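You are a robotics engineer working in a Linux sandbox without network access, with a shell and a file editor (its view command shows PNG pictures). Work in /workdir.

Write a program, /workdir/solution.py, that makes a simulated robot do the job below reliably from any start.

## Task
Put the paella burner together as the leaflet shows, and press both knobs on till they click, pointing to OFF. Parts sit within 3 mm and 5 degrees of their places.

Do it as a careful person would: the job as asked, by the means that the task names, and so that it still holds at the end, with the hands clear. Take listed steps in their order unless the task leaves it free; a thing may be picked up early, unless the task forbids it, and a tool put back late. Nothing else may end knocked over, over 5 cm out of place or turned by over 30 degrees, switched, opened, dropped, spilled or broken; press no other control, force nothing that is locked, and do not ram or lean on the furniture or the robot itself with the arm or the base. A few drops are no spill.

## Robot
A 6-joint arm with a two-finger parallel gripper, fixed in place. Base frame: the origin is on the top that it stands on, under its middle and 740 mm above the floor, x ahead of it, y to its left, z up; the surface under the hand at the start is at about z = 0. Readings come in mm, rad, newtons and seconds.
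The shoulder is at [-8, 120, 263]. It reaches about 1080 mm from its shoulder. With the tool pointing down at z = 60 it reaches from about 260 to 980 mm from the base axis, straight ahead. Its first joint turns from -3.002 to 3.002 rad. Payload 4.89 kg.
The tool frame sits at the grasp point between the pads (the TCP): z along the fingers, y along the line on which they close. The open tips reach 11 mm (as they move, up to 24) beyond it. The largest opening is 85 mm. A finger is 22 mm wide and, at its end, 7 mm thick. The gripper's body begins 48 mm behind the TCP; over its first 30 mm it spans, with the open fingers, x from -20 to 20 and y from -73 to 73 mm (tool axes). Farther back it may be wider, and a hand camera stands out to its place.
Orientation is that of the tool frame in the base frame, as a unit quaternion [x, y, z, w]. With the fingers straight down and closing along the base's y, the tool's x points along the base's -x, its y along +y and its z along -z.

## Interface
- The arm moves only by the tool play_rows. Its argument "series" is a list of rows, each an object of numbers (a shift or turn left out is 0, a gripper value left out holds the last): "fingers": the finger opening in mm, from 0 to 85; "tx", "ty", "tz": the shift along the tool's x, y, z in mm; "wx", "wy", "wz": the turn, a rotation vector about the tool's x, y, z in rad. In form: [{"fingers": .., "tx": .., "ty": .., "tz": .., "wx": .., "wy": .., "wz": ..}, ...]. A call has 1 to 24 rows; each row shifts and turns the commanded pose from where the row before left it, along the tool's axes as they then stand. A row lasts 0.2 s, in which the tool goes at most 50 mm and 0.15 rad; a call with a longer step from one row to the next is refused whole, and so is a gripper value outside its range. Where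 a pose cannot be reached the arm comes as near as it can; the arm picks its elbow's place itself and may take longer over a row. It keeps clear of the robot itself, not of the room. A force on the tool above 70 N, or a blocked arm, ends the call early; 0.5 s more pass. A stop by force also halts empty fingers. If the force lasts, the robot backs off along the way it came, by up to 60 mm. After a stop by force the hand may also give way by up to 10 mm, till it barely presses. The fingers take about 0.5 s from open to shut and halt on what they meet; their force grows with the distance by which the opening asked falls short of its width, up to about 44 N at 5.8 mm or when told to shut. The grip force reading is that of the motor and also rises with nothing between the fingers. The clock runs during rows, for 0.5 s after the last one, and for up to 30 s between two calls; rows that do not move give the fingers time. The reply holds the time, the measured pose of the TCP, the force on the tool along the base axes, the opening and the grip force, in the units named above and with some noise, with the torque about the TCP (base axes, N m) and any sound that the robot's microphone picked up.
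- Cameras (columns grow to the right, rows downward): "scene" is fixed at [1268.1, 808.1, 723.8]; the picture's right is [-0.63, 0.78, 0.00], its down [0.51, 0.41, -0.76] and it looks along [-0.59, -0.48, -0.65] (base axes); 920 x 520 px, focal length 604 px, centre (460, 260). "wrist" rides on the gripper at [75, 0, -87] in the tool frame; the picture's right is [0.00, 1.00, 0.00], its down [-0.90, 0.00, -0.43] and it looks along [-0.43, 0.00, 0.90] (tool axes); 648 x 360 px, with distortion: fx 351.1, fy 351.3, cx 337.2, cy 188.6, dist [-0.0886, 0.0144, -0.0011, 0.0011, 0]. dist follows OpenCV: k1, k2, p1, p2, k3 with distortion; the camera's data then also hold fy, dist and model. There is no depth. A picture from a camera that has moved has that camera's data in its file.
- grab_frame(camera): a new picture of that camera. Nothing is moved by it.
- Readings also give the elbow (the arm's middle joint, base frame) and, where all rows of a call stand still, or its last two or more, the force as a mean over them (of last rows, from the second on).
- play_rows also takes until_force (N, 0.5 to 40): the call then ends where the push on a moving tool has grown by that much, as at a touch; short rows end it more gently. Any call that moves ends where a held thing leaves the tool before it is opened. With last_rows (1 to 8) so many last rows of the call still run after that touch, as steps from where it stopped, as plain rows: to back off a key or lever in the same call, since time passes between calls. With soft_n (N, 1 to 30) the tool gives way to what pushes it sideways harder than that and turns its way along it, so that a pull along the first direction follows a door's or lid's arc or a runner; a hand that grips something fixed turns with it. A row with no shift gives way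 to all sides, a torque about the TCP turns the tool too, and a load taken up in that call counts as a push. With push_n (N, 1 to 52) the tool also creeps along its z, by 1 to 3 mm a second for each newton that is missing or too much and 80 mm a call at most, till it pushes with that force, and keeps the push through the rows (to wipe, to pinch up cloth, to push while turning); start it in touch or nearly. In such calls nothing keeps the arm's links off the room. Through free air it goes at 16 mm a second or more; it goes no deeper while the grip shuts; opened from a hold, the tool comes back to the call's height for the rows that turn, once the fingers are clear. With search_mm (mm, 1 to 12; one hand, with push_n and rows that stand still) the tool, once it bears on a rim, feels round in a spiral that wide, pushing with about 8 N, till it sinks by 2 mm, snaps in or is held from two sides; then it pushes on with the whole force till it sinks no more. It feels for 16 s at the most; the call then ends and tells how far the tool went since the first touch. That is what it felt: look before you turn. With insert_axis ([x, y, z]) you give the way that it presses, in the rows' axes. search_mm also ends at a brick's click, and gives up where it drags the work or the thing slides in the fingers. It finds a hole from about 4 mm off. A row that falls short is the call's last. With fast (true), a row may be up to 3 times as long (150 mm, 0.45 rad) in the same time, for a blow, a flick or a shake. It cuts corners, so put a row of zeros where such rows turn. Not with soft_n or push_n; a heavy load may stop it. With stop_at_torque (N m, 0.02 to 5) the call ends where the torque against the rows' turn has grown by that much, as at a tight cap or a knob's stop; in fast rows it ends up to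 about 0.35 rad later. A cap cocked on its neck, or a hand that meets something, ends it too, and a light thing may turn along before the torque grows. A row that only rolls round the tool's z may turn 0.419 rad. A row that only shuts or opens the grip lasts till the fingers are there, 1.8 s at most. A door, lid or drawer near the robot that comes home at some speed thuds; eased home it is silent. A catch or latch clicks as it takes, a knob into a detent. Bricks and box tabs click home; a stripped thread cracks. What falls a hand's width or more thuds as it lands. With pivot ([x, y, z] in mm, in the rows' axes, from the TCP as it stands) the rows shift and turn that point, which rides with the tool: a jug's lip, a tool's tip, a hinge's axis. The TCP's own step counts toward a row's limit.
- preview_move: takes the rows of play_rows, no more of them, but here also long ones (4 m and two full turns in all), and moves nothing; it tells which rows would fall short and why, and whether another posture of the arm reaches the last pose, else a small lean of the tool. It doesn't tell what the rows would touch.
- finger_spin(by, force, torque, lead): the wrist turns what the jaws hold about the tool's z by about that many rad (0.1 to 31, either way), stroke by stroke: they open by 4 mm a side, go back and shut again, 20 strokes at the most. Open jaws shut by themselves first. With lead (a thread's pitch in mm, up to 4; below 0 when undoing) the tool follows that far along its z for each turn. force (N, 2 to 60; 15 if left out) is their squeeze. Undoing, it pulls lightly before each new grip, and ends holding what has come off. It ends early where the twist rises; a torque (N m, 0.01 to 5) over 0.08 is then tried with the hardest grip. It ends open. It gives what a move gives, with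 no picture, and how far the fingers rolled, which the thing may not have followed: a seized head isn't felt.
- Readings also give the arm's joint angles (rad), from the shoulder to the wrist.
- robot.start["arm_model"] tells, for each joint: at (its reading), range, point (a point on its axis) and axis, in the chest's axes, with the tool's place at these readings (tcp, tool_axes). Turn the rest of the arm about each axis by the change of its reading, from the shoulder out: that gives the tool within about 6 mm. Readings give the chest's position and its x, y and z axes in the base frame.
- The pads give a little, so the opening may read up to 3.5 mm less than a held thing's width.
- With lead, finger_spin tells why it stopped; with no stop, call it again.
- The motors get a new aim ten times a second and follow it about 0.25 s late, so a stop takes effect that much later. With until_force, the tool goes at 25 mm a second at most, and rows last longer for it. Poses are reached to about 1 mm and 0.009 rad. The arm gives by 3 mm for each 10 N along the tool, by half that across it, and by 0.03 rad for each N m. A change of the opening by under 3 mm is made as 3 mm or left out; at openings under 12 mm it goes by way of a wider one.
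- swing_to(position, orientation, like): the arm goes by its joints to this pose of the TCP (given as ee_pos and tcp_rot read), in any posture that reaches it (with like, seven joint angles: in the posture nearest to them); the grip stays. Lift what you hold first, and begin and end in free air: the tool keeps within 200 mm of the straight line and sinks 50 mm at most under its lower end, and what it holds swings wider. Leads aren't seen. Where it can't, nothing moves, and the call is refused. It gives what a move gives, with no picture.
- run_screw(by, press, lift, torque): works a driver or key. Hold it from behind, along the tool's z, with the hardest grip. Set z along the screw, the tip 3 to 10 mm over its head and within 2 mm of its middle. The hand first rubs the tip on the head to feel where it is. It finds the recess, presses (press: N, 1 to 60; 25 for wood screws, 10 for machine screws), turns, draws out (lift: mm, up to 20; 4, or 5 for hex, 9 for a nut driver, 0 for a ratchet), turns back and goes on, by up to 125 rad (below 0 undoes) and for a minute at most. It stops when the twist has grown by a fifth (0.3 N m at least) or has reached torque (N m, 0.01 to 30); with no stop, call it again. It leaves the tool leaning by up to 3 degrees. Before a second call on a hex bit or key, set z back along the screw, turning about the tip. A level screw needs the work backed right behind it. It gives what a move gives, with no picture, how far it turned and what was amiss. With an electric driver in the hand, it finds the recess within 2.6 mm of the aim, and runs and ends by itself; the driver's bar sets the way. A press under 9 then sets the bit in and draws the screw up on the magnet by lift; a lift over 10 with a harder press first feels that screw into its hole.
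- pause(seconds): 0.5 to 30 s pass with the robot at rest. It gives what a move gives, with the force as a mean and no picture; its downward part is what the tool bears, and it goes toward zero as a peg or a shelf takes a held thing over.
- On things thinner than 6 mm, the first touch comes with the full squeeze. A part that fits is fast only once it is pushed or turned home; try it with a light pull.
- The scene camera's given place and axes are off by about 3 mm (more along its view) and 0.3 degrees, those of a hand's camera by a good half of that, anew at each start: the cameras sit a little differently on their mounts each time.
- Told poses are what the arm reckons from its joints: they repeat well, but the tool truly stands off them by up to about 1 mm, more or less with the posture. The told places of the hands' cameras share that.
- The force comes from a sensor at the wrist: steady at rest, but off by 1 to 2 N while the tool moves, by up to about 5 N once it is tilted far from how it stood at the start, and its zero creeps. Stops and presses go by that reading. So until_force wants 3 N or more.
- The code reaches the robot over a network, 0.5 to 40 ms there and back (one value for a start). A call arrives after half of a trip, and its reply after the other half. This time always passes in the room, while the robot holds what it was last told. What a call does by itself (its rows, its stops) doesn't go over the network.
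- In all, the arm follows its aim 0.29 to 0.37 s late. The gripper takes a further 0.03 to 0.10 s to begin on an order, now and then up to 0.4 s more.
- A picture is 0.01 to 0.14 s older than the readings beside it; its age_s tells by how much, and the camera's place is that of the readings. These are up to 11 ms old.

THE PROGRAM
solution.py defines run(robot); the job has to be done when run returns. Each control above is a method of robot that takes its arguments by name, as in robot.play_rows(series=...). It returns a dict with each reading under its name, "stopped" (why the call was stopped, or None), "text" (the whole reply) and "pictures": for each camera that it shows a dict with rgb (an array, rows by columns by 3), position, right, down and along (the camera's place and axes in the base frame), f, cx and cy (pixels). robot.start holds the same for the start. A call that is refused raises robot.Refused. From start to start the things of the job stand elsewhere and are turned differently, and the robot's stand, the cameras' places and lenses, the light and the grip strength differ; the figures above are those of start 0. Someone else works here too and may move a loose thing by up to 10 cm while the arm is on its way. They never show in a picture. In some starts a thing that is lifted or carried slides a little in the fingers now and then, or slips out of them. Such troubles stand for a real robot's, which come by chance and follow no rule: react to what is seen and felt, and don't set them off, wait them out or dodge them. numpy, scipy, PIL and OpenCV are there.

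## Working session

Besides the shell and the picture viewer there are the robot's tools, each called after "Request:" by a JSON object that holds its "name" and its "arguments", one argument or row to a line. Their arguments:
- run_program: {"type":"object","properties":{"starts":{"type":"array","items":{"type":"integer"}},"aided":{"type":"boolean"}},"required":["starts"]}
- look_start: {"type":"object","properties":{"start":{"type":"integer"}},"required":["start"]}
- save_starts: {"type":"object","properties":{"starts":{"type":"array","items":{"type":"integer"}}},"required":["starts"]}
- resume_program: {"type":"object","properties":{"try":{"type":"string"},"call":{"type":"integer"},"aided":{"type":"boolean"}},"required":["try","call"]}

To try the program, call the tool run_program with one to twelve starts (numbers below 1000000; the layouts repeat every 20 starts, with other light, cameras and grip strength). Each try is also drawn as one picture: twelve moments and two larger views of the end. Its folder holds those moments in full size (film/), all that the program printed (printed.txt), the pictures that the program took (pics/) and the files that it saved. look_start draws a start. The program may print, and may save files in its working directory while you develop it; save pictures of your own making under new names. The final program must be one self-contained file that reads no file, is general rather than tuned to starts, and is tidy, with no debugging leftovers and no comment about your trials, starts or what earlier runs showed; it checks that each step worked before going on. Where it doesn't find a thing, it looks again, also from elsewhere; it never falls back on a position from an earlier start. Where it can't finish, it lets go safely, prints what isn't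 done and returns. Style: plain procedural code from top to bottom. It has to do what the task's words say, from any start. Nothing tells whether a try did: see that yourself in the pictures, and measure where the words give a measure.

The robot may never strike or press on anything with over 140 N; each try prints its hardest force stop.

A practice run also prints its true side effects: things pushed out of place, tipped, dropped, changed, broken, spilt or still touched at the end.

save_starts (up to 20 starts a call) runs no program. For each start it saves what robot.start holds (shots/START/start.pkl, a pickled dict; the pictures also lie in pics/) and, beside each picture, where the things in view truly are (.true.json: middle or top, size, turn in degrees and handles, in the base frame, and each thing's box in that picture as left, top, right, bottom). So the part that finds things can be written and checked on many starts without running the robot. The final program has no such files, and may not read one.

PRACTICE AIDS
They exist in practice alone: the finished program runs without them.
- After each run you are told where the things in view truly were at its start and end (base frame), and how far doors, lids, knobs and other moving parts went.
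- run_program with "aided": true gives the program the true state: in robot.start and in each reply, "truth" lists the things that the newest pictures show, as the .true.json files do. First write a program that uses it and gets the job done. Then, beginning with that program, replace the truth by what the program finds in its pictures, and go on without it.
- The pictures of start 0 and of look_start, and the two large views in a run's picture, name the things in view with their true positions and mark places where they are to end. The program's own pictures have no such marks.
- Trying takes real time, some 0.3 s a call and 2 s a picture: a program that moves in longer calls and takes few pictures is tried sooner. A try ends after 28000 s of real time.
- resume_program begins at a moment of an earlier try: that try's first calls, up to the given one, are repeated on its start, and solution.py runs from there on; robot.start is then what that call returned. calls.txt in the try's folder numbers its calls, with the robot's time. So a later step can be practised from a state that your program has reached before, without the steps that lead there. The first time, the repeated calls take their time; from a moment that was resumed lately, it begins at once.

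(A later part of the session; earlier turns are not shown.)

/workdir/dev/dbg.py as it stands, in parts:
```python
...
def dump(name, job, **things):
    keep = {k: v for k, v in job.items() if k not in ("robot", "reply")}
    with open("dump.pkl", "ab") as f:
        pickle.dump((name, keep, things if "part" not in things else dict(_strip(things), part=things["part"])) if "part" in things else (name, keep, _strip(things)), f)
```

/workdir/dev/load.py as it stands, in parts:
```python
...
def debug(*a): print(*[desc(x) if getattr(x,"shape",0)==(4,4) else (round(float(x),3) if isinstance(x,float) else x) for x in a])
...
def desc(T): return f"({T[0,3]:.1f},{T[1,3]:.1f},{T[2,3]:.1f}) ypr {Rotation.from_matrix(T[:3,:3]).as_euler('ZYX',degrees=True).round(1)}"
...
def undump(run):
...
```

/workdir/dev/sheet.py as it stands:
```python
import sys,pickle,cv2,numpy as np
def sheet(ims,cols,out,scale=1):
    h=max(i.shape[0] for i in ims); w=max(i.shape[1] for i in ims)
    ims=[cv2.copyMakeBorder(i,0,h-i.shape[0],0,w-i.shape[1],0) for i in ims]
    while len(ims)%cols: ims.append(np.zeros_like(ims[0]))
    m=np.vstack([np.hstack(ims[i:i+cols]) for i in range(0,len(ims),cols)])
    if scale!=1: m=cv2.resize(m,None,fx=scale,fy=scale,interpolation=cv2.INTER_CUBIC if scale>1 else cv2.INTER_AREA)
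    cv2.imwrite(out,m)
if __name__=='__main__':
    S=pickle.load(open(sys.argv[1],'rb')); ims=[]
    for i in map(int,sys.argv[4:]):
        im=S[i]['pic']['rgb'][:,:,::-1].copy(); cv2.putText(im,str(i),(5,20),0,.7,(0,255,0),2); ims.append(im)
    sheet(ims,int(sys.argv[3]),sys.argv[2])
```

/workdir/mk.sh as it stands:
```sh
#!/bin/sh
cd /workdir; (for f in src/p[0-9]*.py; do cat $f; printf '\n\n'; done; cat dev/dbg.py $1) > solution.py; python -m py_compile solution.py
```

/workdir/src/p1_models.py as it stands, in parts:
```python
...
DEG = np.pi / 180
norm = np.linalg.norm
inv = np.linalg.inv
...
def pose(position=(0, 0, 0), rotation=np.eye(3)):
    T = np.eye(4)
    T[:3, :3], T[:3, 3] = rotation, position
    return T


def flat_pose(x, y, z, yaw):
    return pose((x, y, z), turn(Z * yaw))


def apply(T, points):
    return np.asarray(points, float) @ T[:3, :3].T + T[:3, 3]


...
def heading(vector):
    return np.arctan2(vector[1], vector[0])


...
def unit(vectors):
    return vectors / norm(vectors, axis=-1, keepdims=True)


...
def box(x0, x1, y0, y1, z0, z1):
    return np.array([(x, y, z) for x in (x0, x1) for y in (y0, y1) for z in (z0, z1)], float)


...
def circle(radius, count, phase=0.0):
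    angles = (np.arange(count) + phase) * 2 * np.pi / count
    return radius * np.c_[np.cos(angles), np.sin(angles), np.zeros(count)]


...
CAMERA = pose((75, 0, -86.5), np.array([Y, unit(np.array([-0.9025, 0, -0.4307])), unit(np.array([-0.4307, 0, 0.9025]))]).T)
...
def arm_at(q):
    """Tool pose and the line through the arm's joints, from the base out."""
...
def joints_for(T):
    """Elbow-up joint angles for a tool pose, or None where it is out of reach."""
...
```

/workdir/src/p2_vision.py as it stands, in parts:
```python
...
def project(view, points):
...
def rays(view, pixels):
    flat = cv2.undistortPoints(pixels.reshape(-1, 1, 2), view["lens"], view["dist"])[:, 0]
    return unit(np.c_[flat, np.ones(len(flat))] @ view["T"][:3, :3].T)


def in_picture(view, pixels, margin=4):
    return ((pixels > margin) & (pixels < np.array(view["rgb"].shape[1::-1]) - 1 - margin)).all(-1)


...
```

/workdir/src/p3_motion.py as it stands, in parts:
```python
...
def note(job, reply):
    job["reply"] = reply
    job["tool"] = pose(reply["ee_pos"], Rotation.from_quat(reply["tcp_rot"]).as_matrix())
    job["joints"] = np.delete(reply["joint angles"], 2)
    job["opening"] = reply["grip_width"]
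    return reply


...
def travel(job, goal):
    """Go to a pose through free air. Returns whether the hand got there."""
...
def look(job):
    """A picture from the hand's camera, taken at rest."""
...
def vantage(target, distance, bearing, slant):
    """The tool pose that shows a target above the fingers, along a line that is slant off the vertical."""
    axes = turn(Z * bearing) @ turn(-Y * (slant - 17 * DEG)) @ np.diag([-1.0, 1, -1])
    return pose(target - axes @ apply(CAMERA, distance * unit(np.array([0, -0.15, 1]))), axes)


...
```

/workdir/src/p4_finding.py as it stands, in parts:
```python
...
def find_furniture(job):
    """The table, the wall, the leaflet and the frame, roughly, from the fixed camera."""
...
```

View /workdir/runs/009_start7/film.png

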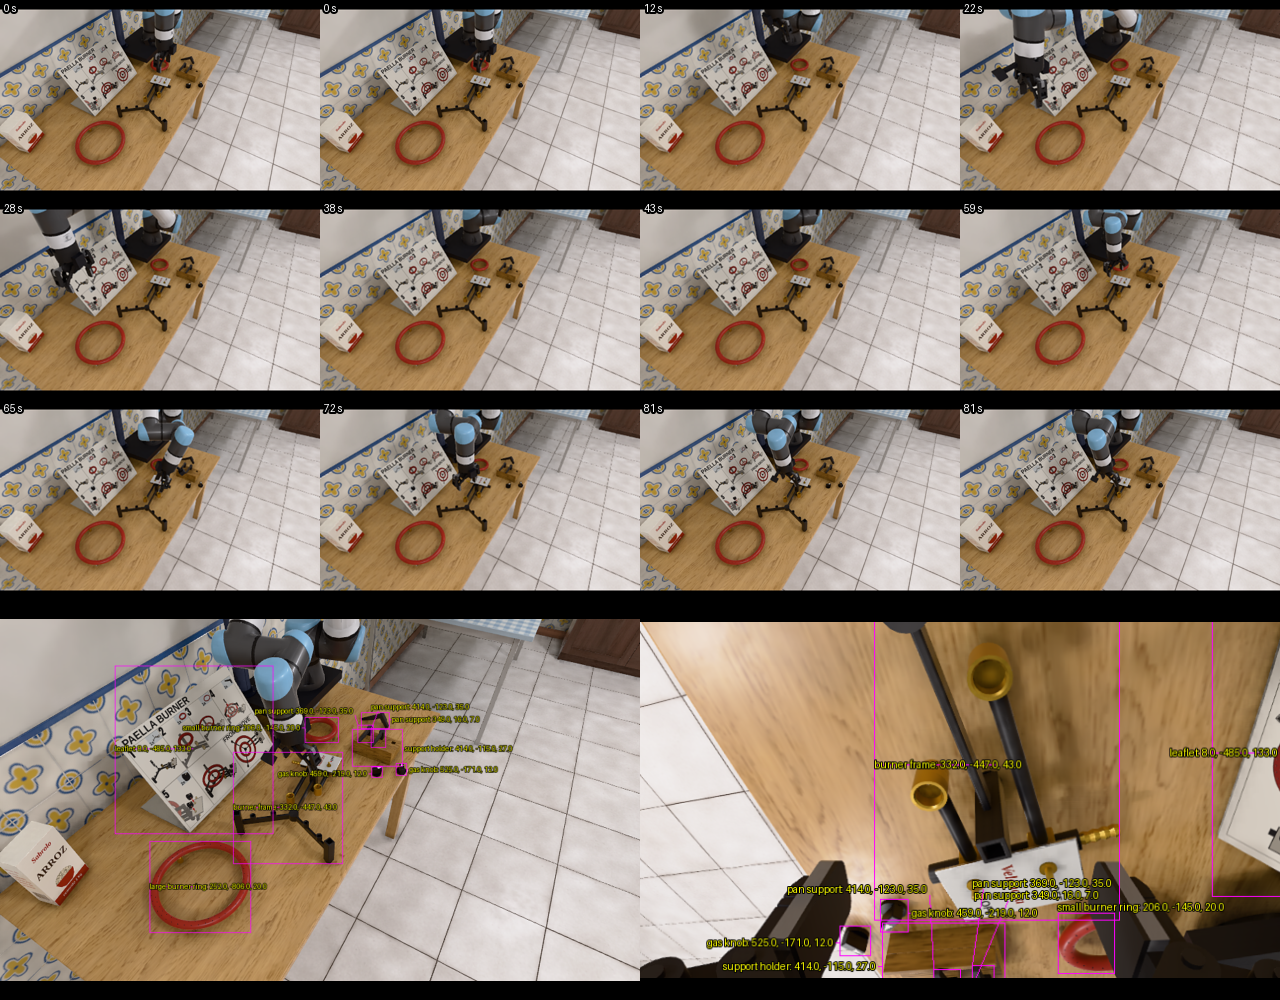

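```bash
cd /workdir && cat runs/009_start7/calls.txt | tr '\n' ';'; cat > dev/t.py <<'E'
exec(open('load.py').read())
sheet([cv2.imread(f'../shots/{i}/pics/000_scene.png') for i in range(20)],4,'/tmp/a.png',.52)
E
cd dev; python t.py
```

```text
1 0.1 s grab_frame;2 5.0 s play_rows;3 6.0 s pause;4 6.0 s grab_frame;5 8.1 s play_rows;6 9.1 s pause;7 9.2 s grab_frame;8 11.7 s play_rows;9 12.7 s pause;10 12.7 s grab_frame;11 15.2 s play_rows;12 16.2 s pause;13 16.3 s grab_frame;14 22.0 s play_rows;15 23.0 s play_rows;16 24.1 s pause;17 24.1 s grab_frame;18 27.6 s play_rows;19 28.6 s pause;20 28.7 s grab_frame;21 31.5 s play_rows;22 32.6 s pause;23 32.6 s grab_frame;24 38.3 s play_rows;25 40.5 s play_rows;26 42.5 s play_rows;27 43.5 s pause;28 43.5 s grab_frame;29 44.6 s grab_frame;30 58.6 s play_rows;31 59.5 s play_rows;32 60.5 s pause;33 60.6 s grab_frame;34 63.6 s play_rows;35 64.6 s pause;36 64.6 s grab_frame;37 67.5 s play_rows;38 68.5 s pause;39 68.5 s grab_frame;40 71.6 s play_rows;41 72.6 s pause;42 72.6 s grab_frame;43 75.5 s play_rows;44 76.5 s pause;45 76.5 s grab_frame;46 79.0 s play_rows;47 80.0 s pause;48 80.1 s grab_frame;49 81.0 s grab_frame;
```

View /tmp/a.png

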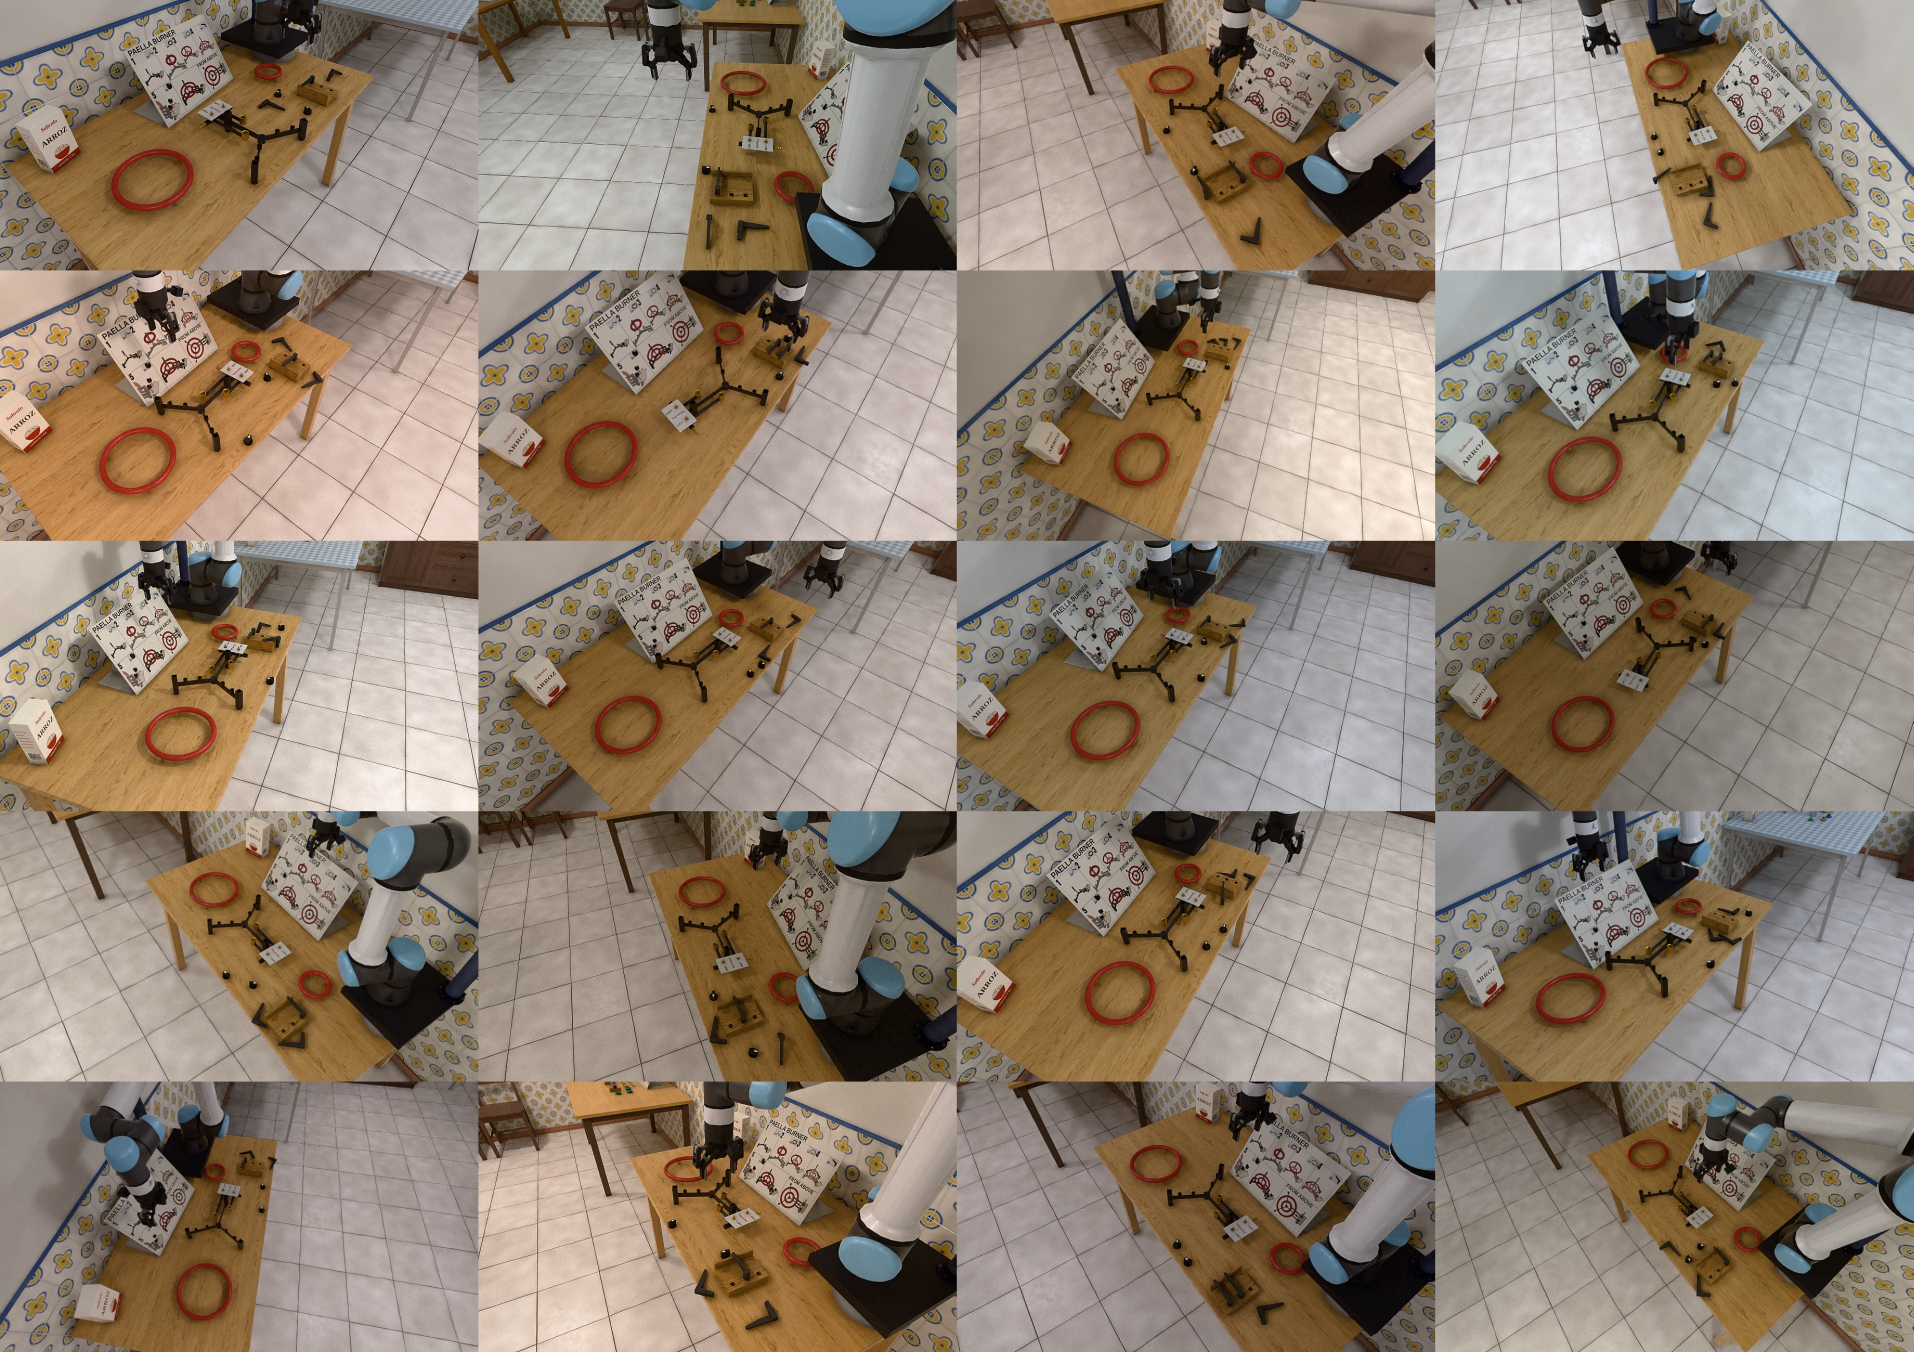

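```bash
cd /workdir && cat > dev/ex6.py <<'E'

def run(robot):
    job = {"robot": robot, "held": None, "mount": np.eye(4), "hub": None, "failed grips": []}
    note(job, robot.start)
    find_furniture(job)
    B=job["table"]; b=heading(B[:3,1])
    views=[]
    for x,d,z in ((-100,800,500),(100,800,500),(-300,700,600),(300,700,600),(0,600,650)):
        tgt=apply(B,(x,350,z)); opts=[]
        for db in (0,15,-15,30,-30,45,-45):
            for sl in (90,75,105):
                for roll in (0,90,-90,180):
                    T=vantage(tgt,d,b+db*DEG+np.pi,sl*DEG)
                    if apply(inv(B),T[:3,3])[1]>100: T=vantage(tgt,d,b+db*DEG,sl*DEG)
                    C=T@CAMERA; T=C@flat_pose(0,0,0,roll*DEG)@inv(CAMERA)
                    q=joints_for(T)
                    if q is not None and q[1]>-.1: opts.append((abs(db)/30+abs(sl-90)/20+abs(roll)/180+.2*norm(q-job['joints']),T))
        for _,T in sorted(opts,key=lambda o:o[0])[:8]:
            if travel(job,T): views.append(look(job)); break
        debug(x,len(opts),len(views))
    dump("wall",job,views=views)
E
./mk.sh dev/ex6.py
```

```text
(no output)
```

Request:
{"name": "run_program", "arguments": {
  "starts": [7,3,0]
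}}

```text
start 7: the program ran to its end; ended at 18 s after 11 calls; force stops 0; side effects: none; picture: runs/010_start7/film.png
truly, at the start (base frame, mm): burner frame middle [332.0, -447.0, 43.0], turned 99.0 degrees; small burner ring middle [206.0, -145.0, 20.0], turned 125.0 degrees; large burner ring middle [252.0, -806.0, 20.0], turned -180.0 degrees; pan support middle [349.0, 16.0, 7.0], turned 1.0 degrees; pan support middle [414.0, -123.0, 35.0], turned 90.0 degrees; pan support middle [369.0, -123.0, 35.0], turned 90.0 degrees; gas knob middle [459.0, -219.0, 12.0], turned 43.0 degrees; gas knob middle [525.0, -171.0, 12.0], turned 121.0 degrees; support holder middle [414.0, -115.0, 27.0], turned 90.0 degrees; leaflet middle [8.0, -485.0, 133.0], turned 90.0 degrees
truly, at the end (base frame, mm): burner frame middle [332.0, -447.0, 43.0], turned 99.0 degrees; small burner ring middle [206.0, -145.0, 20.0], turned 125.0 degrees; large burner ring middle [252.0, -806.0, 20.0], turned -180.0 degrees; pan support middle [349.0, 16.0, 7.0], turned 1.0 degrees; pan support middle [414.0, -123.0, 35.0], turned 90.0 degrees; pan support middle [369.0, -123.0, 35.0], turned 90.0 degrees; gas knob middle [459.0, -219.0, 12.0], turned 43.0 degrees; gas knob middle [525.0, -171.0, 12.0], turned 121.0 degrees

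start 3: the program ran to its end; ended at 30 s after 18 calls; force stops 0; side effects: none; picture: runs/010_start3/film.png
truly, at the start (base frame, mm): burner frame middle [590.0, -155.0, 43.0], turned 3.0 degrees; small burner ring middle [881.0, -71.0, 20.0], turned 6.0 degrees; large burner ring middle [259.0, -190.0, 20.0], turned -95.0 degrees; pan support middle [826.0, -365.0, -13.0], turned -70.0 degrees; pan support middle [1051.0, -215.0, 6.0], turned -38.0 degrees; pan support middle [927.0, -203.0, 6.0], turned -15.0 degrees; gas knob middle [632.0, -354.0, 12.0], turned 139.0 degrees; gas knob middle [720.0, -346.0, 12.0], turned -59.0 degrees
truly, at the end (base frame, mm): burner frame middle [590.0, -155.0, 43.0], turned 3.0 degrees; small burner ring middle [881.0, -71.0, 20.0], turned 6.0 degrees; large burner ring middle [259.0, -190.0, 20.0], turned -95.0 degrees; pan support middle [826.0, -365.0, -13.0], turned -70.0 degrees; pan support middle [1051.0, -215.0, 6.0], turned -38.0 degrees; pan support middle [927.0, -203.0, 6.0], turned -15.0 degrees; gas knob middle [632.0, -354.0, 12.0], turned 139.0 degrees; gas knob middle [720.0, -346.0, 12.0], turned -59.0 degrees

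start 0: the program ran to its end; ended at 9 s after 7 calls; force stops 0; side effects: none; picture: runs/010_start0/film.png
truly, at the start (base frame, mm): burner frame middle [618.0, 294.0, 43.0], turned -92.0 degrees; small burner ring middle [213.0, 118.0, 20.0], turned -165.0 degrees; large burner ring middle [946.0, 212.0, 20.0], turned -158.0 degrees; pan support middle [38.0, 359.0, 7.0], turned -13.0 degrees; pan support middle [411.0, 272.0, 6.0], turned -91.0 degrees; pan support middle [223.0, 320.0, 35.0], turned 180.0 degrees; gas knob middle [313.0, 238.0, 12.0], turned 13.0 degrees; gas knob middle [344.0, 394.0, 12.0], turned -118.0 degrees; support holder middle [215.0, 365.0, 27.0], turned 180.0 degrees
truly, at the end (base frame, mm): burner frame middle [618.0, 294.0, 43.0], turned -92.0 degrees; small burner ring middle [213.0, 118.0, 20.0], turned -165.0 degrees; large burner ring middle [946.0, 212.0, 20.0], turned -158.0 degrees; pan support middle [38.0, 359.0, 7.0], turned -13.0 degrees; pan support middle [411.0, 272.0, 6.0], turned -91.0 degrees; pan support middle [223.0, 320.0, 35.0], turned 180.0 degrees; gas knob middle [313.0, 238.0, 12.0], turned 13.0 degrees; gas knob middle [344.0, 394.0, 12.0], turned -118.0 degrees
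```

```bash
cd /workdir/dev && cat > t.py <<'E'
exec(open('load.py').read())
ims=[]
for s in (7,3,0):
    _,job,d=undump(f'010_start{s}')[0]; B=job['table']
    print(s,desc(B),'base in table',inv(B)[:3,3],len(d['views']))
    for v in d['views'][:3]:
        im=v['rgb'][:,:,::-1].copy()
        for x in range(-1000,1001,200):
            for z in range(200,1001,200):
                p=project(v,apply(B,[(x,355,z)]))[0]
                if in_picture(v,p): cv2.circle(im,tuple(p.astype(int)),2,(0,0,255),-1); cv2.putText(im,f'{x//100},{z//100}',tuple(p.astype(int)),0,.35,(255,0,0))
        ims.append(im)
sheet(ims,3,'/tmp/a.png',1)
E
python t.py
```

```text
7 (184.0,-452.0,0.0) ypr [90.  0.  0.] base in table [452. 184.   0.] 3
3 (544.0,-20.0,0.0) ypr [0. 0. 0.] base in table [-544.   20.    0.] 5
0 (544.0,148.0,0.0) ypr [180.   0.   0.] base in table [544. 148.   0.] 2
```

View /tmp/a.png

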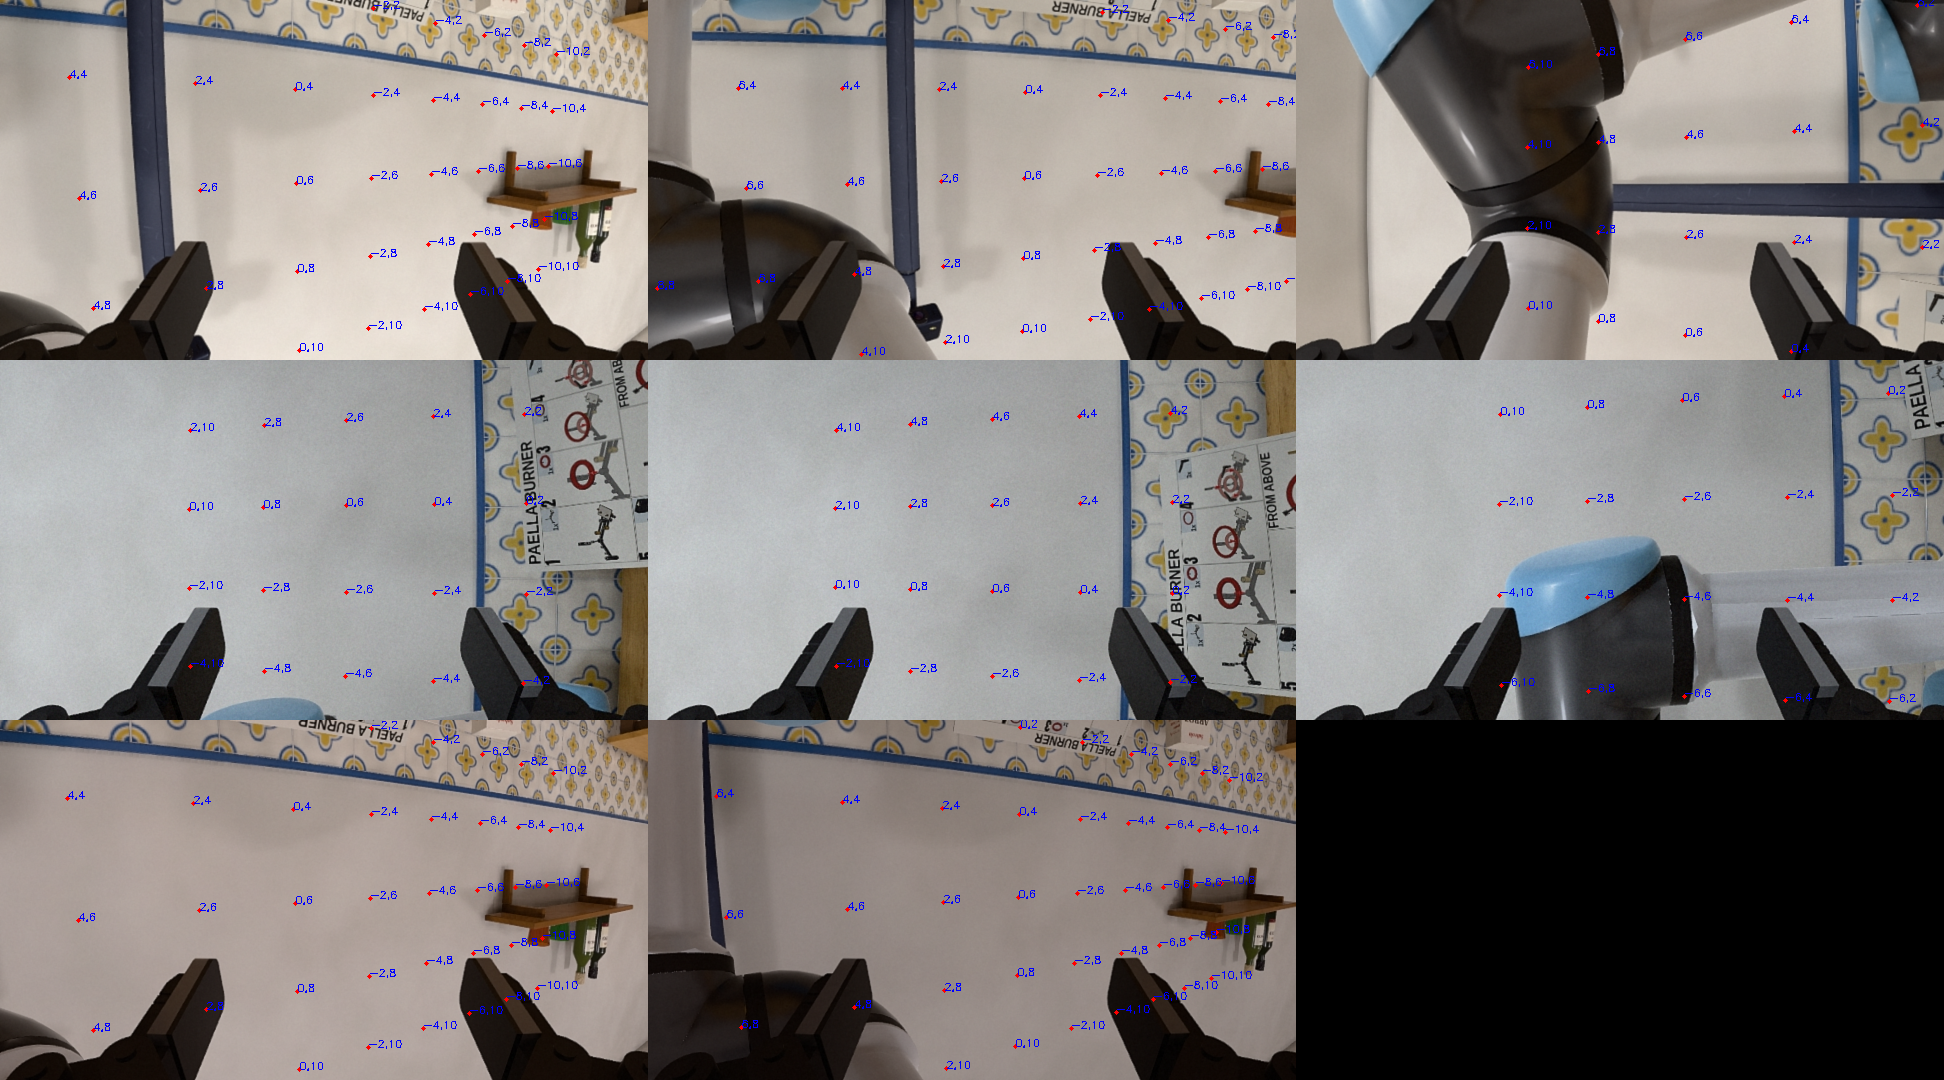

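```bash
cd /workdir/dev && cat > t.py <<'E'
exec(open('load.py').read())
_,job,d=undump('009_start7')[0]; B=job['table']
prev=None
for v in d['views'][:8]:
    T=v['T']@inv(CAMERA); q=joints_for(T)
    print(q, 'tcp',apply(inv(B),T[:3,3]).round(), 'elbow',apply(inv(B),arm_at(q)[1][3:5]).round().tolist(),'wrist',apply(inv(B),arm_at(q)[1][5:]).round().tolist())
# triangulate shelf corners
def tri(obs):
    A=np.zeros((3,3));b=np.zeros(3)
    for v,p in obs:
        r=rays(v,np.array([p],float))[0];M=np.eye(3)-np.outer(r,r);A+=M;b+=M@v['T'][:3,3]
    return np.linalg.solve(A,b)
for s,pts in ((7,[((487,200),(566,197)),((511,152),(606,151))]),(0,[((486,194),(520,191)),((508,150),(540,149))])):
    _,job,d=undump(f'010_start{s}')[0]; B=job['table']; V=d['views']
    for a,b in pts:
        r=rays(V[0],np.array([a],float))[0]; o=apply(inv(B),V[0]['T'][:3,3]); r=B[:3,:3].T@r
        print(s,'tri',apply(inv(B),tri([(V[0],a),(V[1],b)])).round(),'at y=365',(o+r*(365-o[1])/r[1]).round(),'at y=165',(o+r*(165-o[1])/r[1]).round())
E
python t.py
```

```text
[-1.   -0.6   2.03  1.09  1.43  0.37] tcp [ 405. -105.  409.] elbow [[729.0, 137.0, 614.0], [655.0, 253.0, 614.0]] wrist [[327.0, 44.0, 668.0], [399.0, -69.0, 668.0], [319.0, -119.0, 635.0]]
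[-1.29 -0.5   1.99  1.35  1.5   0.45] tcp [250. -94. 416.] elbow [[685.0, 48.0, 637.0], [646.0, 180.0, 637.0]] wrist [[271.0, 71.0, 669.0], [308.0, -57.0, 669.0], [213.0, -85.0, 655.0]]
[-1.42  0.04  1.58  1.47  1.52  0.32] tcp [  9. -93. 416.] elbow [[458.0, -15.0, 688.0], [437.0, 122.0, 688.0]] wrist [[50.0, 61.0, 670.0], [70.0, -71.0, 670.0], [-27.0, -86.0, 655.0]]
[-1.47  0.63  0.78  1.26  1.52  0.28] tcp [-230.  -94.  416.] elbow [[217.0, -39.0, 606.0], [203.0, 98.0, 606.0]] wrist [[-182.0, 57.0, 669.0], [-168.0, -76.0, 669.0], [-267.0, -86.0, 655.0]]
[-1.43  0.84  0.58  1.78  1.69 -2.86] tcp [-407. -102.  409.] elbow [[156.0, -56.0, 545.0], [137.0, 80.0, 545.0]] wrist [[-247.0, 27.0, 601.0], [-229.0, -106.0, 601.0], [-322.0, -119.0, 635.0]]
[-1.51  0.82  0.51  1.33  1.51 -1.51] tcp [-330.  -72.  404.] elbow [[150.0, -33.0, 552.0], [141.0, 105.0, 552.0]] wrist [[-239.0, 82.0, 645.0], [-231.0, -52.0, 645.0], [-331.0, -58.0, 645.0]]
[-1.2   0.11  1.53  1.58  1.72 -1.19] tcp [   0. -160.  415.] elbow [[459.0, -21.0, 685.0], [409.0, 107.0, 685.0]] wrist [[45.0, -36.0, 659.0], [93.0, -161.0, 659.0], [1.0, -197.0, 654.0]]
[-0.79 -0.42  1.95  1.39  1.64 -0.43] tcp [ 334. -160.  416.] elbow [[672.0, 148.0, 651.0], [575.0, 246.0, 651.0]] wrist [[297.0, -30.0, 669.0], [391.0, -125.0, 669.0], [321.0, -195.0, 655.0]]
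7 tri [-312.  106.  622.] at y=365 [-662.  365.  696.] at y=165 [-391.  165.  641.]
7 tri [-715.  326.  541.] at y=365 [-773.  365.  545.] at y=165 [-471.  165.  532.]
0 tri [-729.  412.  695.] at y=365 [-664.  365.  680.] at y=165 [-393.  165.  629.]
0 tri [-804.  389.  542.] at y=365 [-768.  365.  541.] at y=165 [-467.  165.  529.]
```

```bash
cd /workdir && cat > solution.py <<'E'
def run(robot):
    print(robot.start["text"][:900])
E
```

```text
(no output)
```

Request:
{"name": "resume_program", "arguments": {
  "try": "009_start7",
  "call": 25
}}

```text
start 7: the program ran to its end; ended at 40 s after 0 calls; force stops 0; side effects: pressed on dining crockery shelf with the arm or base; picture: runs/011_start7/film.png
truly, at the start (base frame, mm): burner frame middle [332.0, -447.0, 43.0], turned 99.0 degrees; small burner ring middle [206.0, -145.0, 20.0], turned 125.0 degrees; large burner ring middle [252.0, -806.0, 20.0], turned -180.0 degrees; pan support middle [349.0, 16.0, 7.0], turned 1.0 degrees; pan support middle [414.0, -123.0, 35.0], turned 90.0 degrees; pan support middle [369.0, -123.0, 35.0], turned 90.0 degrees; gas knob middle [459.0, -219.0, 12.0], turned 43.0 degrees; gas knob middle [525.0, -171.0, 12.0], turned 121.0 degrees; support holder middle [414.0, -115.0, 27.0], turned 90.0 degrees; leaflet middle [8.0, -485.0, 133.0], turned 90.0 degrees
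truly, at the end (base frame, mm): burner frame middle [332.0, -447.0, 43.0], turned 99.0 degrees; small burner ring middle [206.0, -145.0, 20.0], turned 125.0 degrees; large burner ring middle [252.0, -806.0, 20.0], turned -180.0 degrees; pan support middle [349.0, 16.0, 7.0], turned 1.0 degrees; pan support middle [414.0, -123.0, 35.0], turned 90.0 degrees; pan support middle [369.0, -123.0, 35.0], turned 90.0 degrees; gas knob middle [459.0, -219.0, 12.0], turned 43.0 degrees; gas knob middle [525.0, -171.0, 12.0], turned 121.0 degrees; support holder middle [414.0, -115.0, 27.0], turned 90.0 degrees
time: 40.5
ee_pos: [344.8, -131.0, 417.4]
tcp_rot: [-0.059, 0.995, -0.008, -0.076]
wrist_force: [-0.5, 0.8, -0.3]
torque: [-0.12, -0.05, -0.01]
grip_width: 85.3
finger_force: 0.0
joint angles: [-0.771, -0.422, 0.0, 1.955, 1.442, 1.693, -0.881]
elbow: [-60.1, 126.3, 650.9]
joints allow a turn about the tool's z of: [3.84, -2.094]
the upper arm leant on something, up to 254 N
chest position: [0.2, -0.1, 262.8]
chest axes: [[1.0, 0.0, -0.0006], [0.0, 1.0, 0.0005], [0.0006, -0.0005, 1.0]]
hardest press of base, trunk or arm so far: 314 N
stops so far: 2
stopped in row 4: the arm was blocked (upper arm on something outside); the commanded pose is now the measured one
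```

Request:
{"name": "resume_program", "arguments": {
  "try": "009_start7",
  "call": 13
}}

```text
start 7: the program ran to its end; ended at 16 s after 0 calls; force stops 0; side effects: none; picture: runs/012_start7/film.png
truly, at the start (base frame, mm): burner frame middle [332.0, -447.0, 43.0], turned 99.0 degrees; small burner ring middle [206.0, -145.0, 20.0], turned 125.0 degrees; large burner ring middle [252.0, -806.0, 20.0], turned -180.0 degrees; pan support middle [349.0, 16.0, 7.0], turned 1.0 degrees; pan support middle [414.0, -123.0, 35.0], turned 90.0 degrees; pan support middle [369.0, -123.0, 35.0], turned 90.0 degrees; gas knob middle [459.0, -219.0, 12.0], turned 43.0 degrees; gas knob middle [525.0, -171.0, 12.0], turned 121.0 degrees; support holder middle [414.0, -115.0, 27.0], turned 90.0 degrees; leaflet middle [8.0, -485.0, 133.0], turned 90.0 degrees
truly, at the end (base frame, mm): burner frame middle [332.0, -447.0, 43.0], turned 99.0 degrees; small burner ring middle [206.0, -145.0, 20.0], turned 125.0 degrees; large burner ring middle [252.0, -806.0, 20.0], turned -180.0 degrees; pan support middle [349.0, 16.0, 7.0], turned 1.0 degrees; pan support middle [414.0, -123.0, 35.0], turned 90.0 degrees; pan support middle [369.0, -123.0, 35.0], turned 90.0 degrees; gas knob middle [459.0, -219.0, 12.0], turned 43.0 degrees; gas knob middle [525.0, -171.0, 12.0], turned 121.0 degrees
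taken
```

```bash
cd /workdir && cat > dev/ex6.py <<'E'

def run(robot):
    job = {"robot": robot, "held": None, "mount": np.eye(4), "hub": None, "failed grips": []}
    note(job, robot.start)
    find_furniture(job)
    B=job["table"]; side=-np.sign(inv(B)[0,3])
    views=[]
    for c in ((300,-200,450),(300,150,450),(250,-200,750),(200,100,750),(330,-50,600),(100,-400,500)):
        tgt=apply(B,(side*850,280,690)); cam=apply(B,(side*c[0],c[1],c[2])); opts=[]
        z=unit(tgt-cam); x=unit(np.cross(z,Z))
        for roll in (0,180,90,-90):
            T=pose(cam,np.c_[x,np.cross(z,x),z])@flat_pose(0,0,0,roll*DEG)@inv(CAMERA)
            q=joints_for(T)
            if q is not None and q[1]>-.1: opts.append((.2*norm(q-job['joints']),T))
        for _,T in sorted(opts,key=lambda o:o[0])[:8]:
            if travel(job,T): views.append(look(job)); break
        debug(x,len(opts),len(views))
    dump("wall",job,views=views)
E
./mk.sh dev/ex6.py
```

```text
(no output)
```

Request:
{"name": "run_program", "arguments": {
  "starts": [3,0]
}}

```text
start 3: the program ran to its end; ended at 27 s after 19 calls; force stops 0; side effects: none; picture: runs/013_start3/film.png
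truly, at the start (base frame, mm): burner frame middle [590.0, -155.0, 43.0], turned 3.0 degrees; small burner ring middle [881.0, -71.0, 20.0], turned 6.0 degrees; large burner ring middle [259.0, -190.0, 20.0], turned -95.0 degrees; pan support middle [826.0, -365.0, -13.0], turned -70.0 degrees; pan support middle [1051.0, -215.0, 6.0], turned -38.0 degrees; pan support middle [927.0, -203.0, 6.0], turned -15.0 degrees; gas knob middle [632.0, -354.0, 12.0], turned 139.0 degrees; gas knob middle [720.0, -346.0, 12.0], turned -59.0 degrees
truly, at the end (base frame, mm): burner frame middle [590.0, -155.0, 43.0], turned 3.0 degrees; small burner ring middle [881.0, -71.0, 20.0], turned 6.0 degrees; large burner ring middle [259.0, -190.0, 20.0], turned -95.0 degrees; pan support middle [826.0, -365.0, -13.0], turned -70.0 degrees; pan support middle [1051.0, -215.0, 6.0], turned -38.0 degrees; pan support middle [927.0, -203.0, 6.0], turned -15.0 degrees; gas knob middle [632.0, -354.0, 12.0], turned 139.0 degrees; gas knob middle [720.0, -346.0, 12.0], turned -59.0 degrees

start 0: the program ran to its end; ended at 27 s after 19 calls; force stops 0; side effects: none; picture: runs/013_start0/film.png
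truly, at the start (base frame, mm): burner frame middle [618.0, 294.0, 43.0], turned -92.0 degrees; small burner ring middle [213.0, 118.0, 20.0], turned -165.0 degrees; large burner ring middle [946.0, 212.0, 20.0], turned -158.0 degrees; pan support middle [38.0, 359.0, 7.0], turned -13.0 degrees; pan support middle [411.0, 272.0, 6.0], turned -91.0 degrees; pan support middle [223.0, 320.0, 35.0], turned 180.0 degrees; gas knob middle [313.0, 238.0, 12.0], turned 13.0 degrees; gas knob middle [344.0, 394.0, 12.0], turned -118.0 degrees; support holder middle [215.0, 365.0, 27.0], turned 180.0 degrees
truly, at the end (base frame, mm): burner frame middle [618.0, 294.0, 43.0], turned -92.0 degrees; small burner ring middle [213.0, 118.0, 20.0], turned -165.0 degrees; large burner ring middle [946.0, 212.0, 20.0], turned -158.0 degrees; pan support middle [38.0, 359.0, 7.0], turned -13.0 degrees; pan support middle [411.0, 272.0, 6.0], turned -91.0 degrees; pan support middle [223.0, 320.0, 35.0], turned 180.0 degrees; gas knob middle [313.0, 238.0, 12.0], turned 13.0 degrees; gas knob middle [344.0, 394.0, 12.0], turned -118.0 degrees
```

```bash
cd /workdir/dev && cat > t.py <<'E'
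exec(open('load.py').read())
ims=[]
for s in (3,0):
    _,job,d=undump(f'013_start{s}')[0]; B=job['table']; side=-np.sign(inv(B)[0,3])
    print(s,desc(B),'base in table',inv(B)[:3,3],len(d['views']))
    for v in d['views'][:6 if s==3 else 3]:
        im=v['rgb'][:,:,::-1].copy()
        c=box(side*650,side*1300,165,365,690,710)
        p=project(v,apply(B,c)).astype(int)
        for i in range(8):
            for j in (1,2,4):
                if not i&j: cv2.line(im,tuple(p[i]),tuple(p[i|j]),(0,255,0),1)
        ims.append(im)
sheet(ims,3,'/tmp/a.png',1)
E
python t.py
```

```text
3 (544.0,-20.0,0.0) ypr [0. 0. 0.] base in table [-544.   20.    0.] 6
0 (544.0,148.0,0.0) ypr [180.   0.   0.] base in table [544. 148.   0.] 6
```

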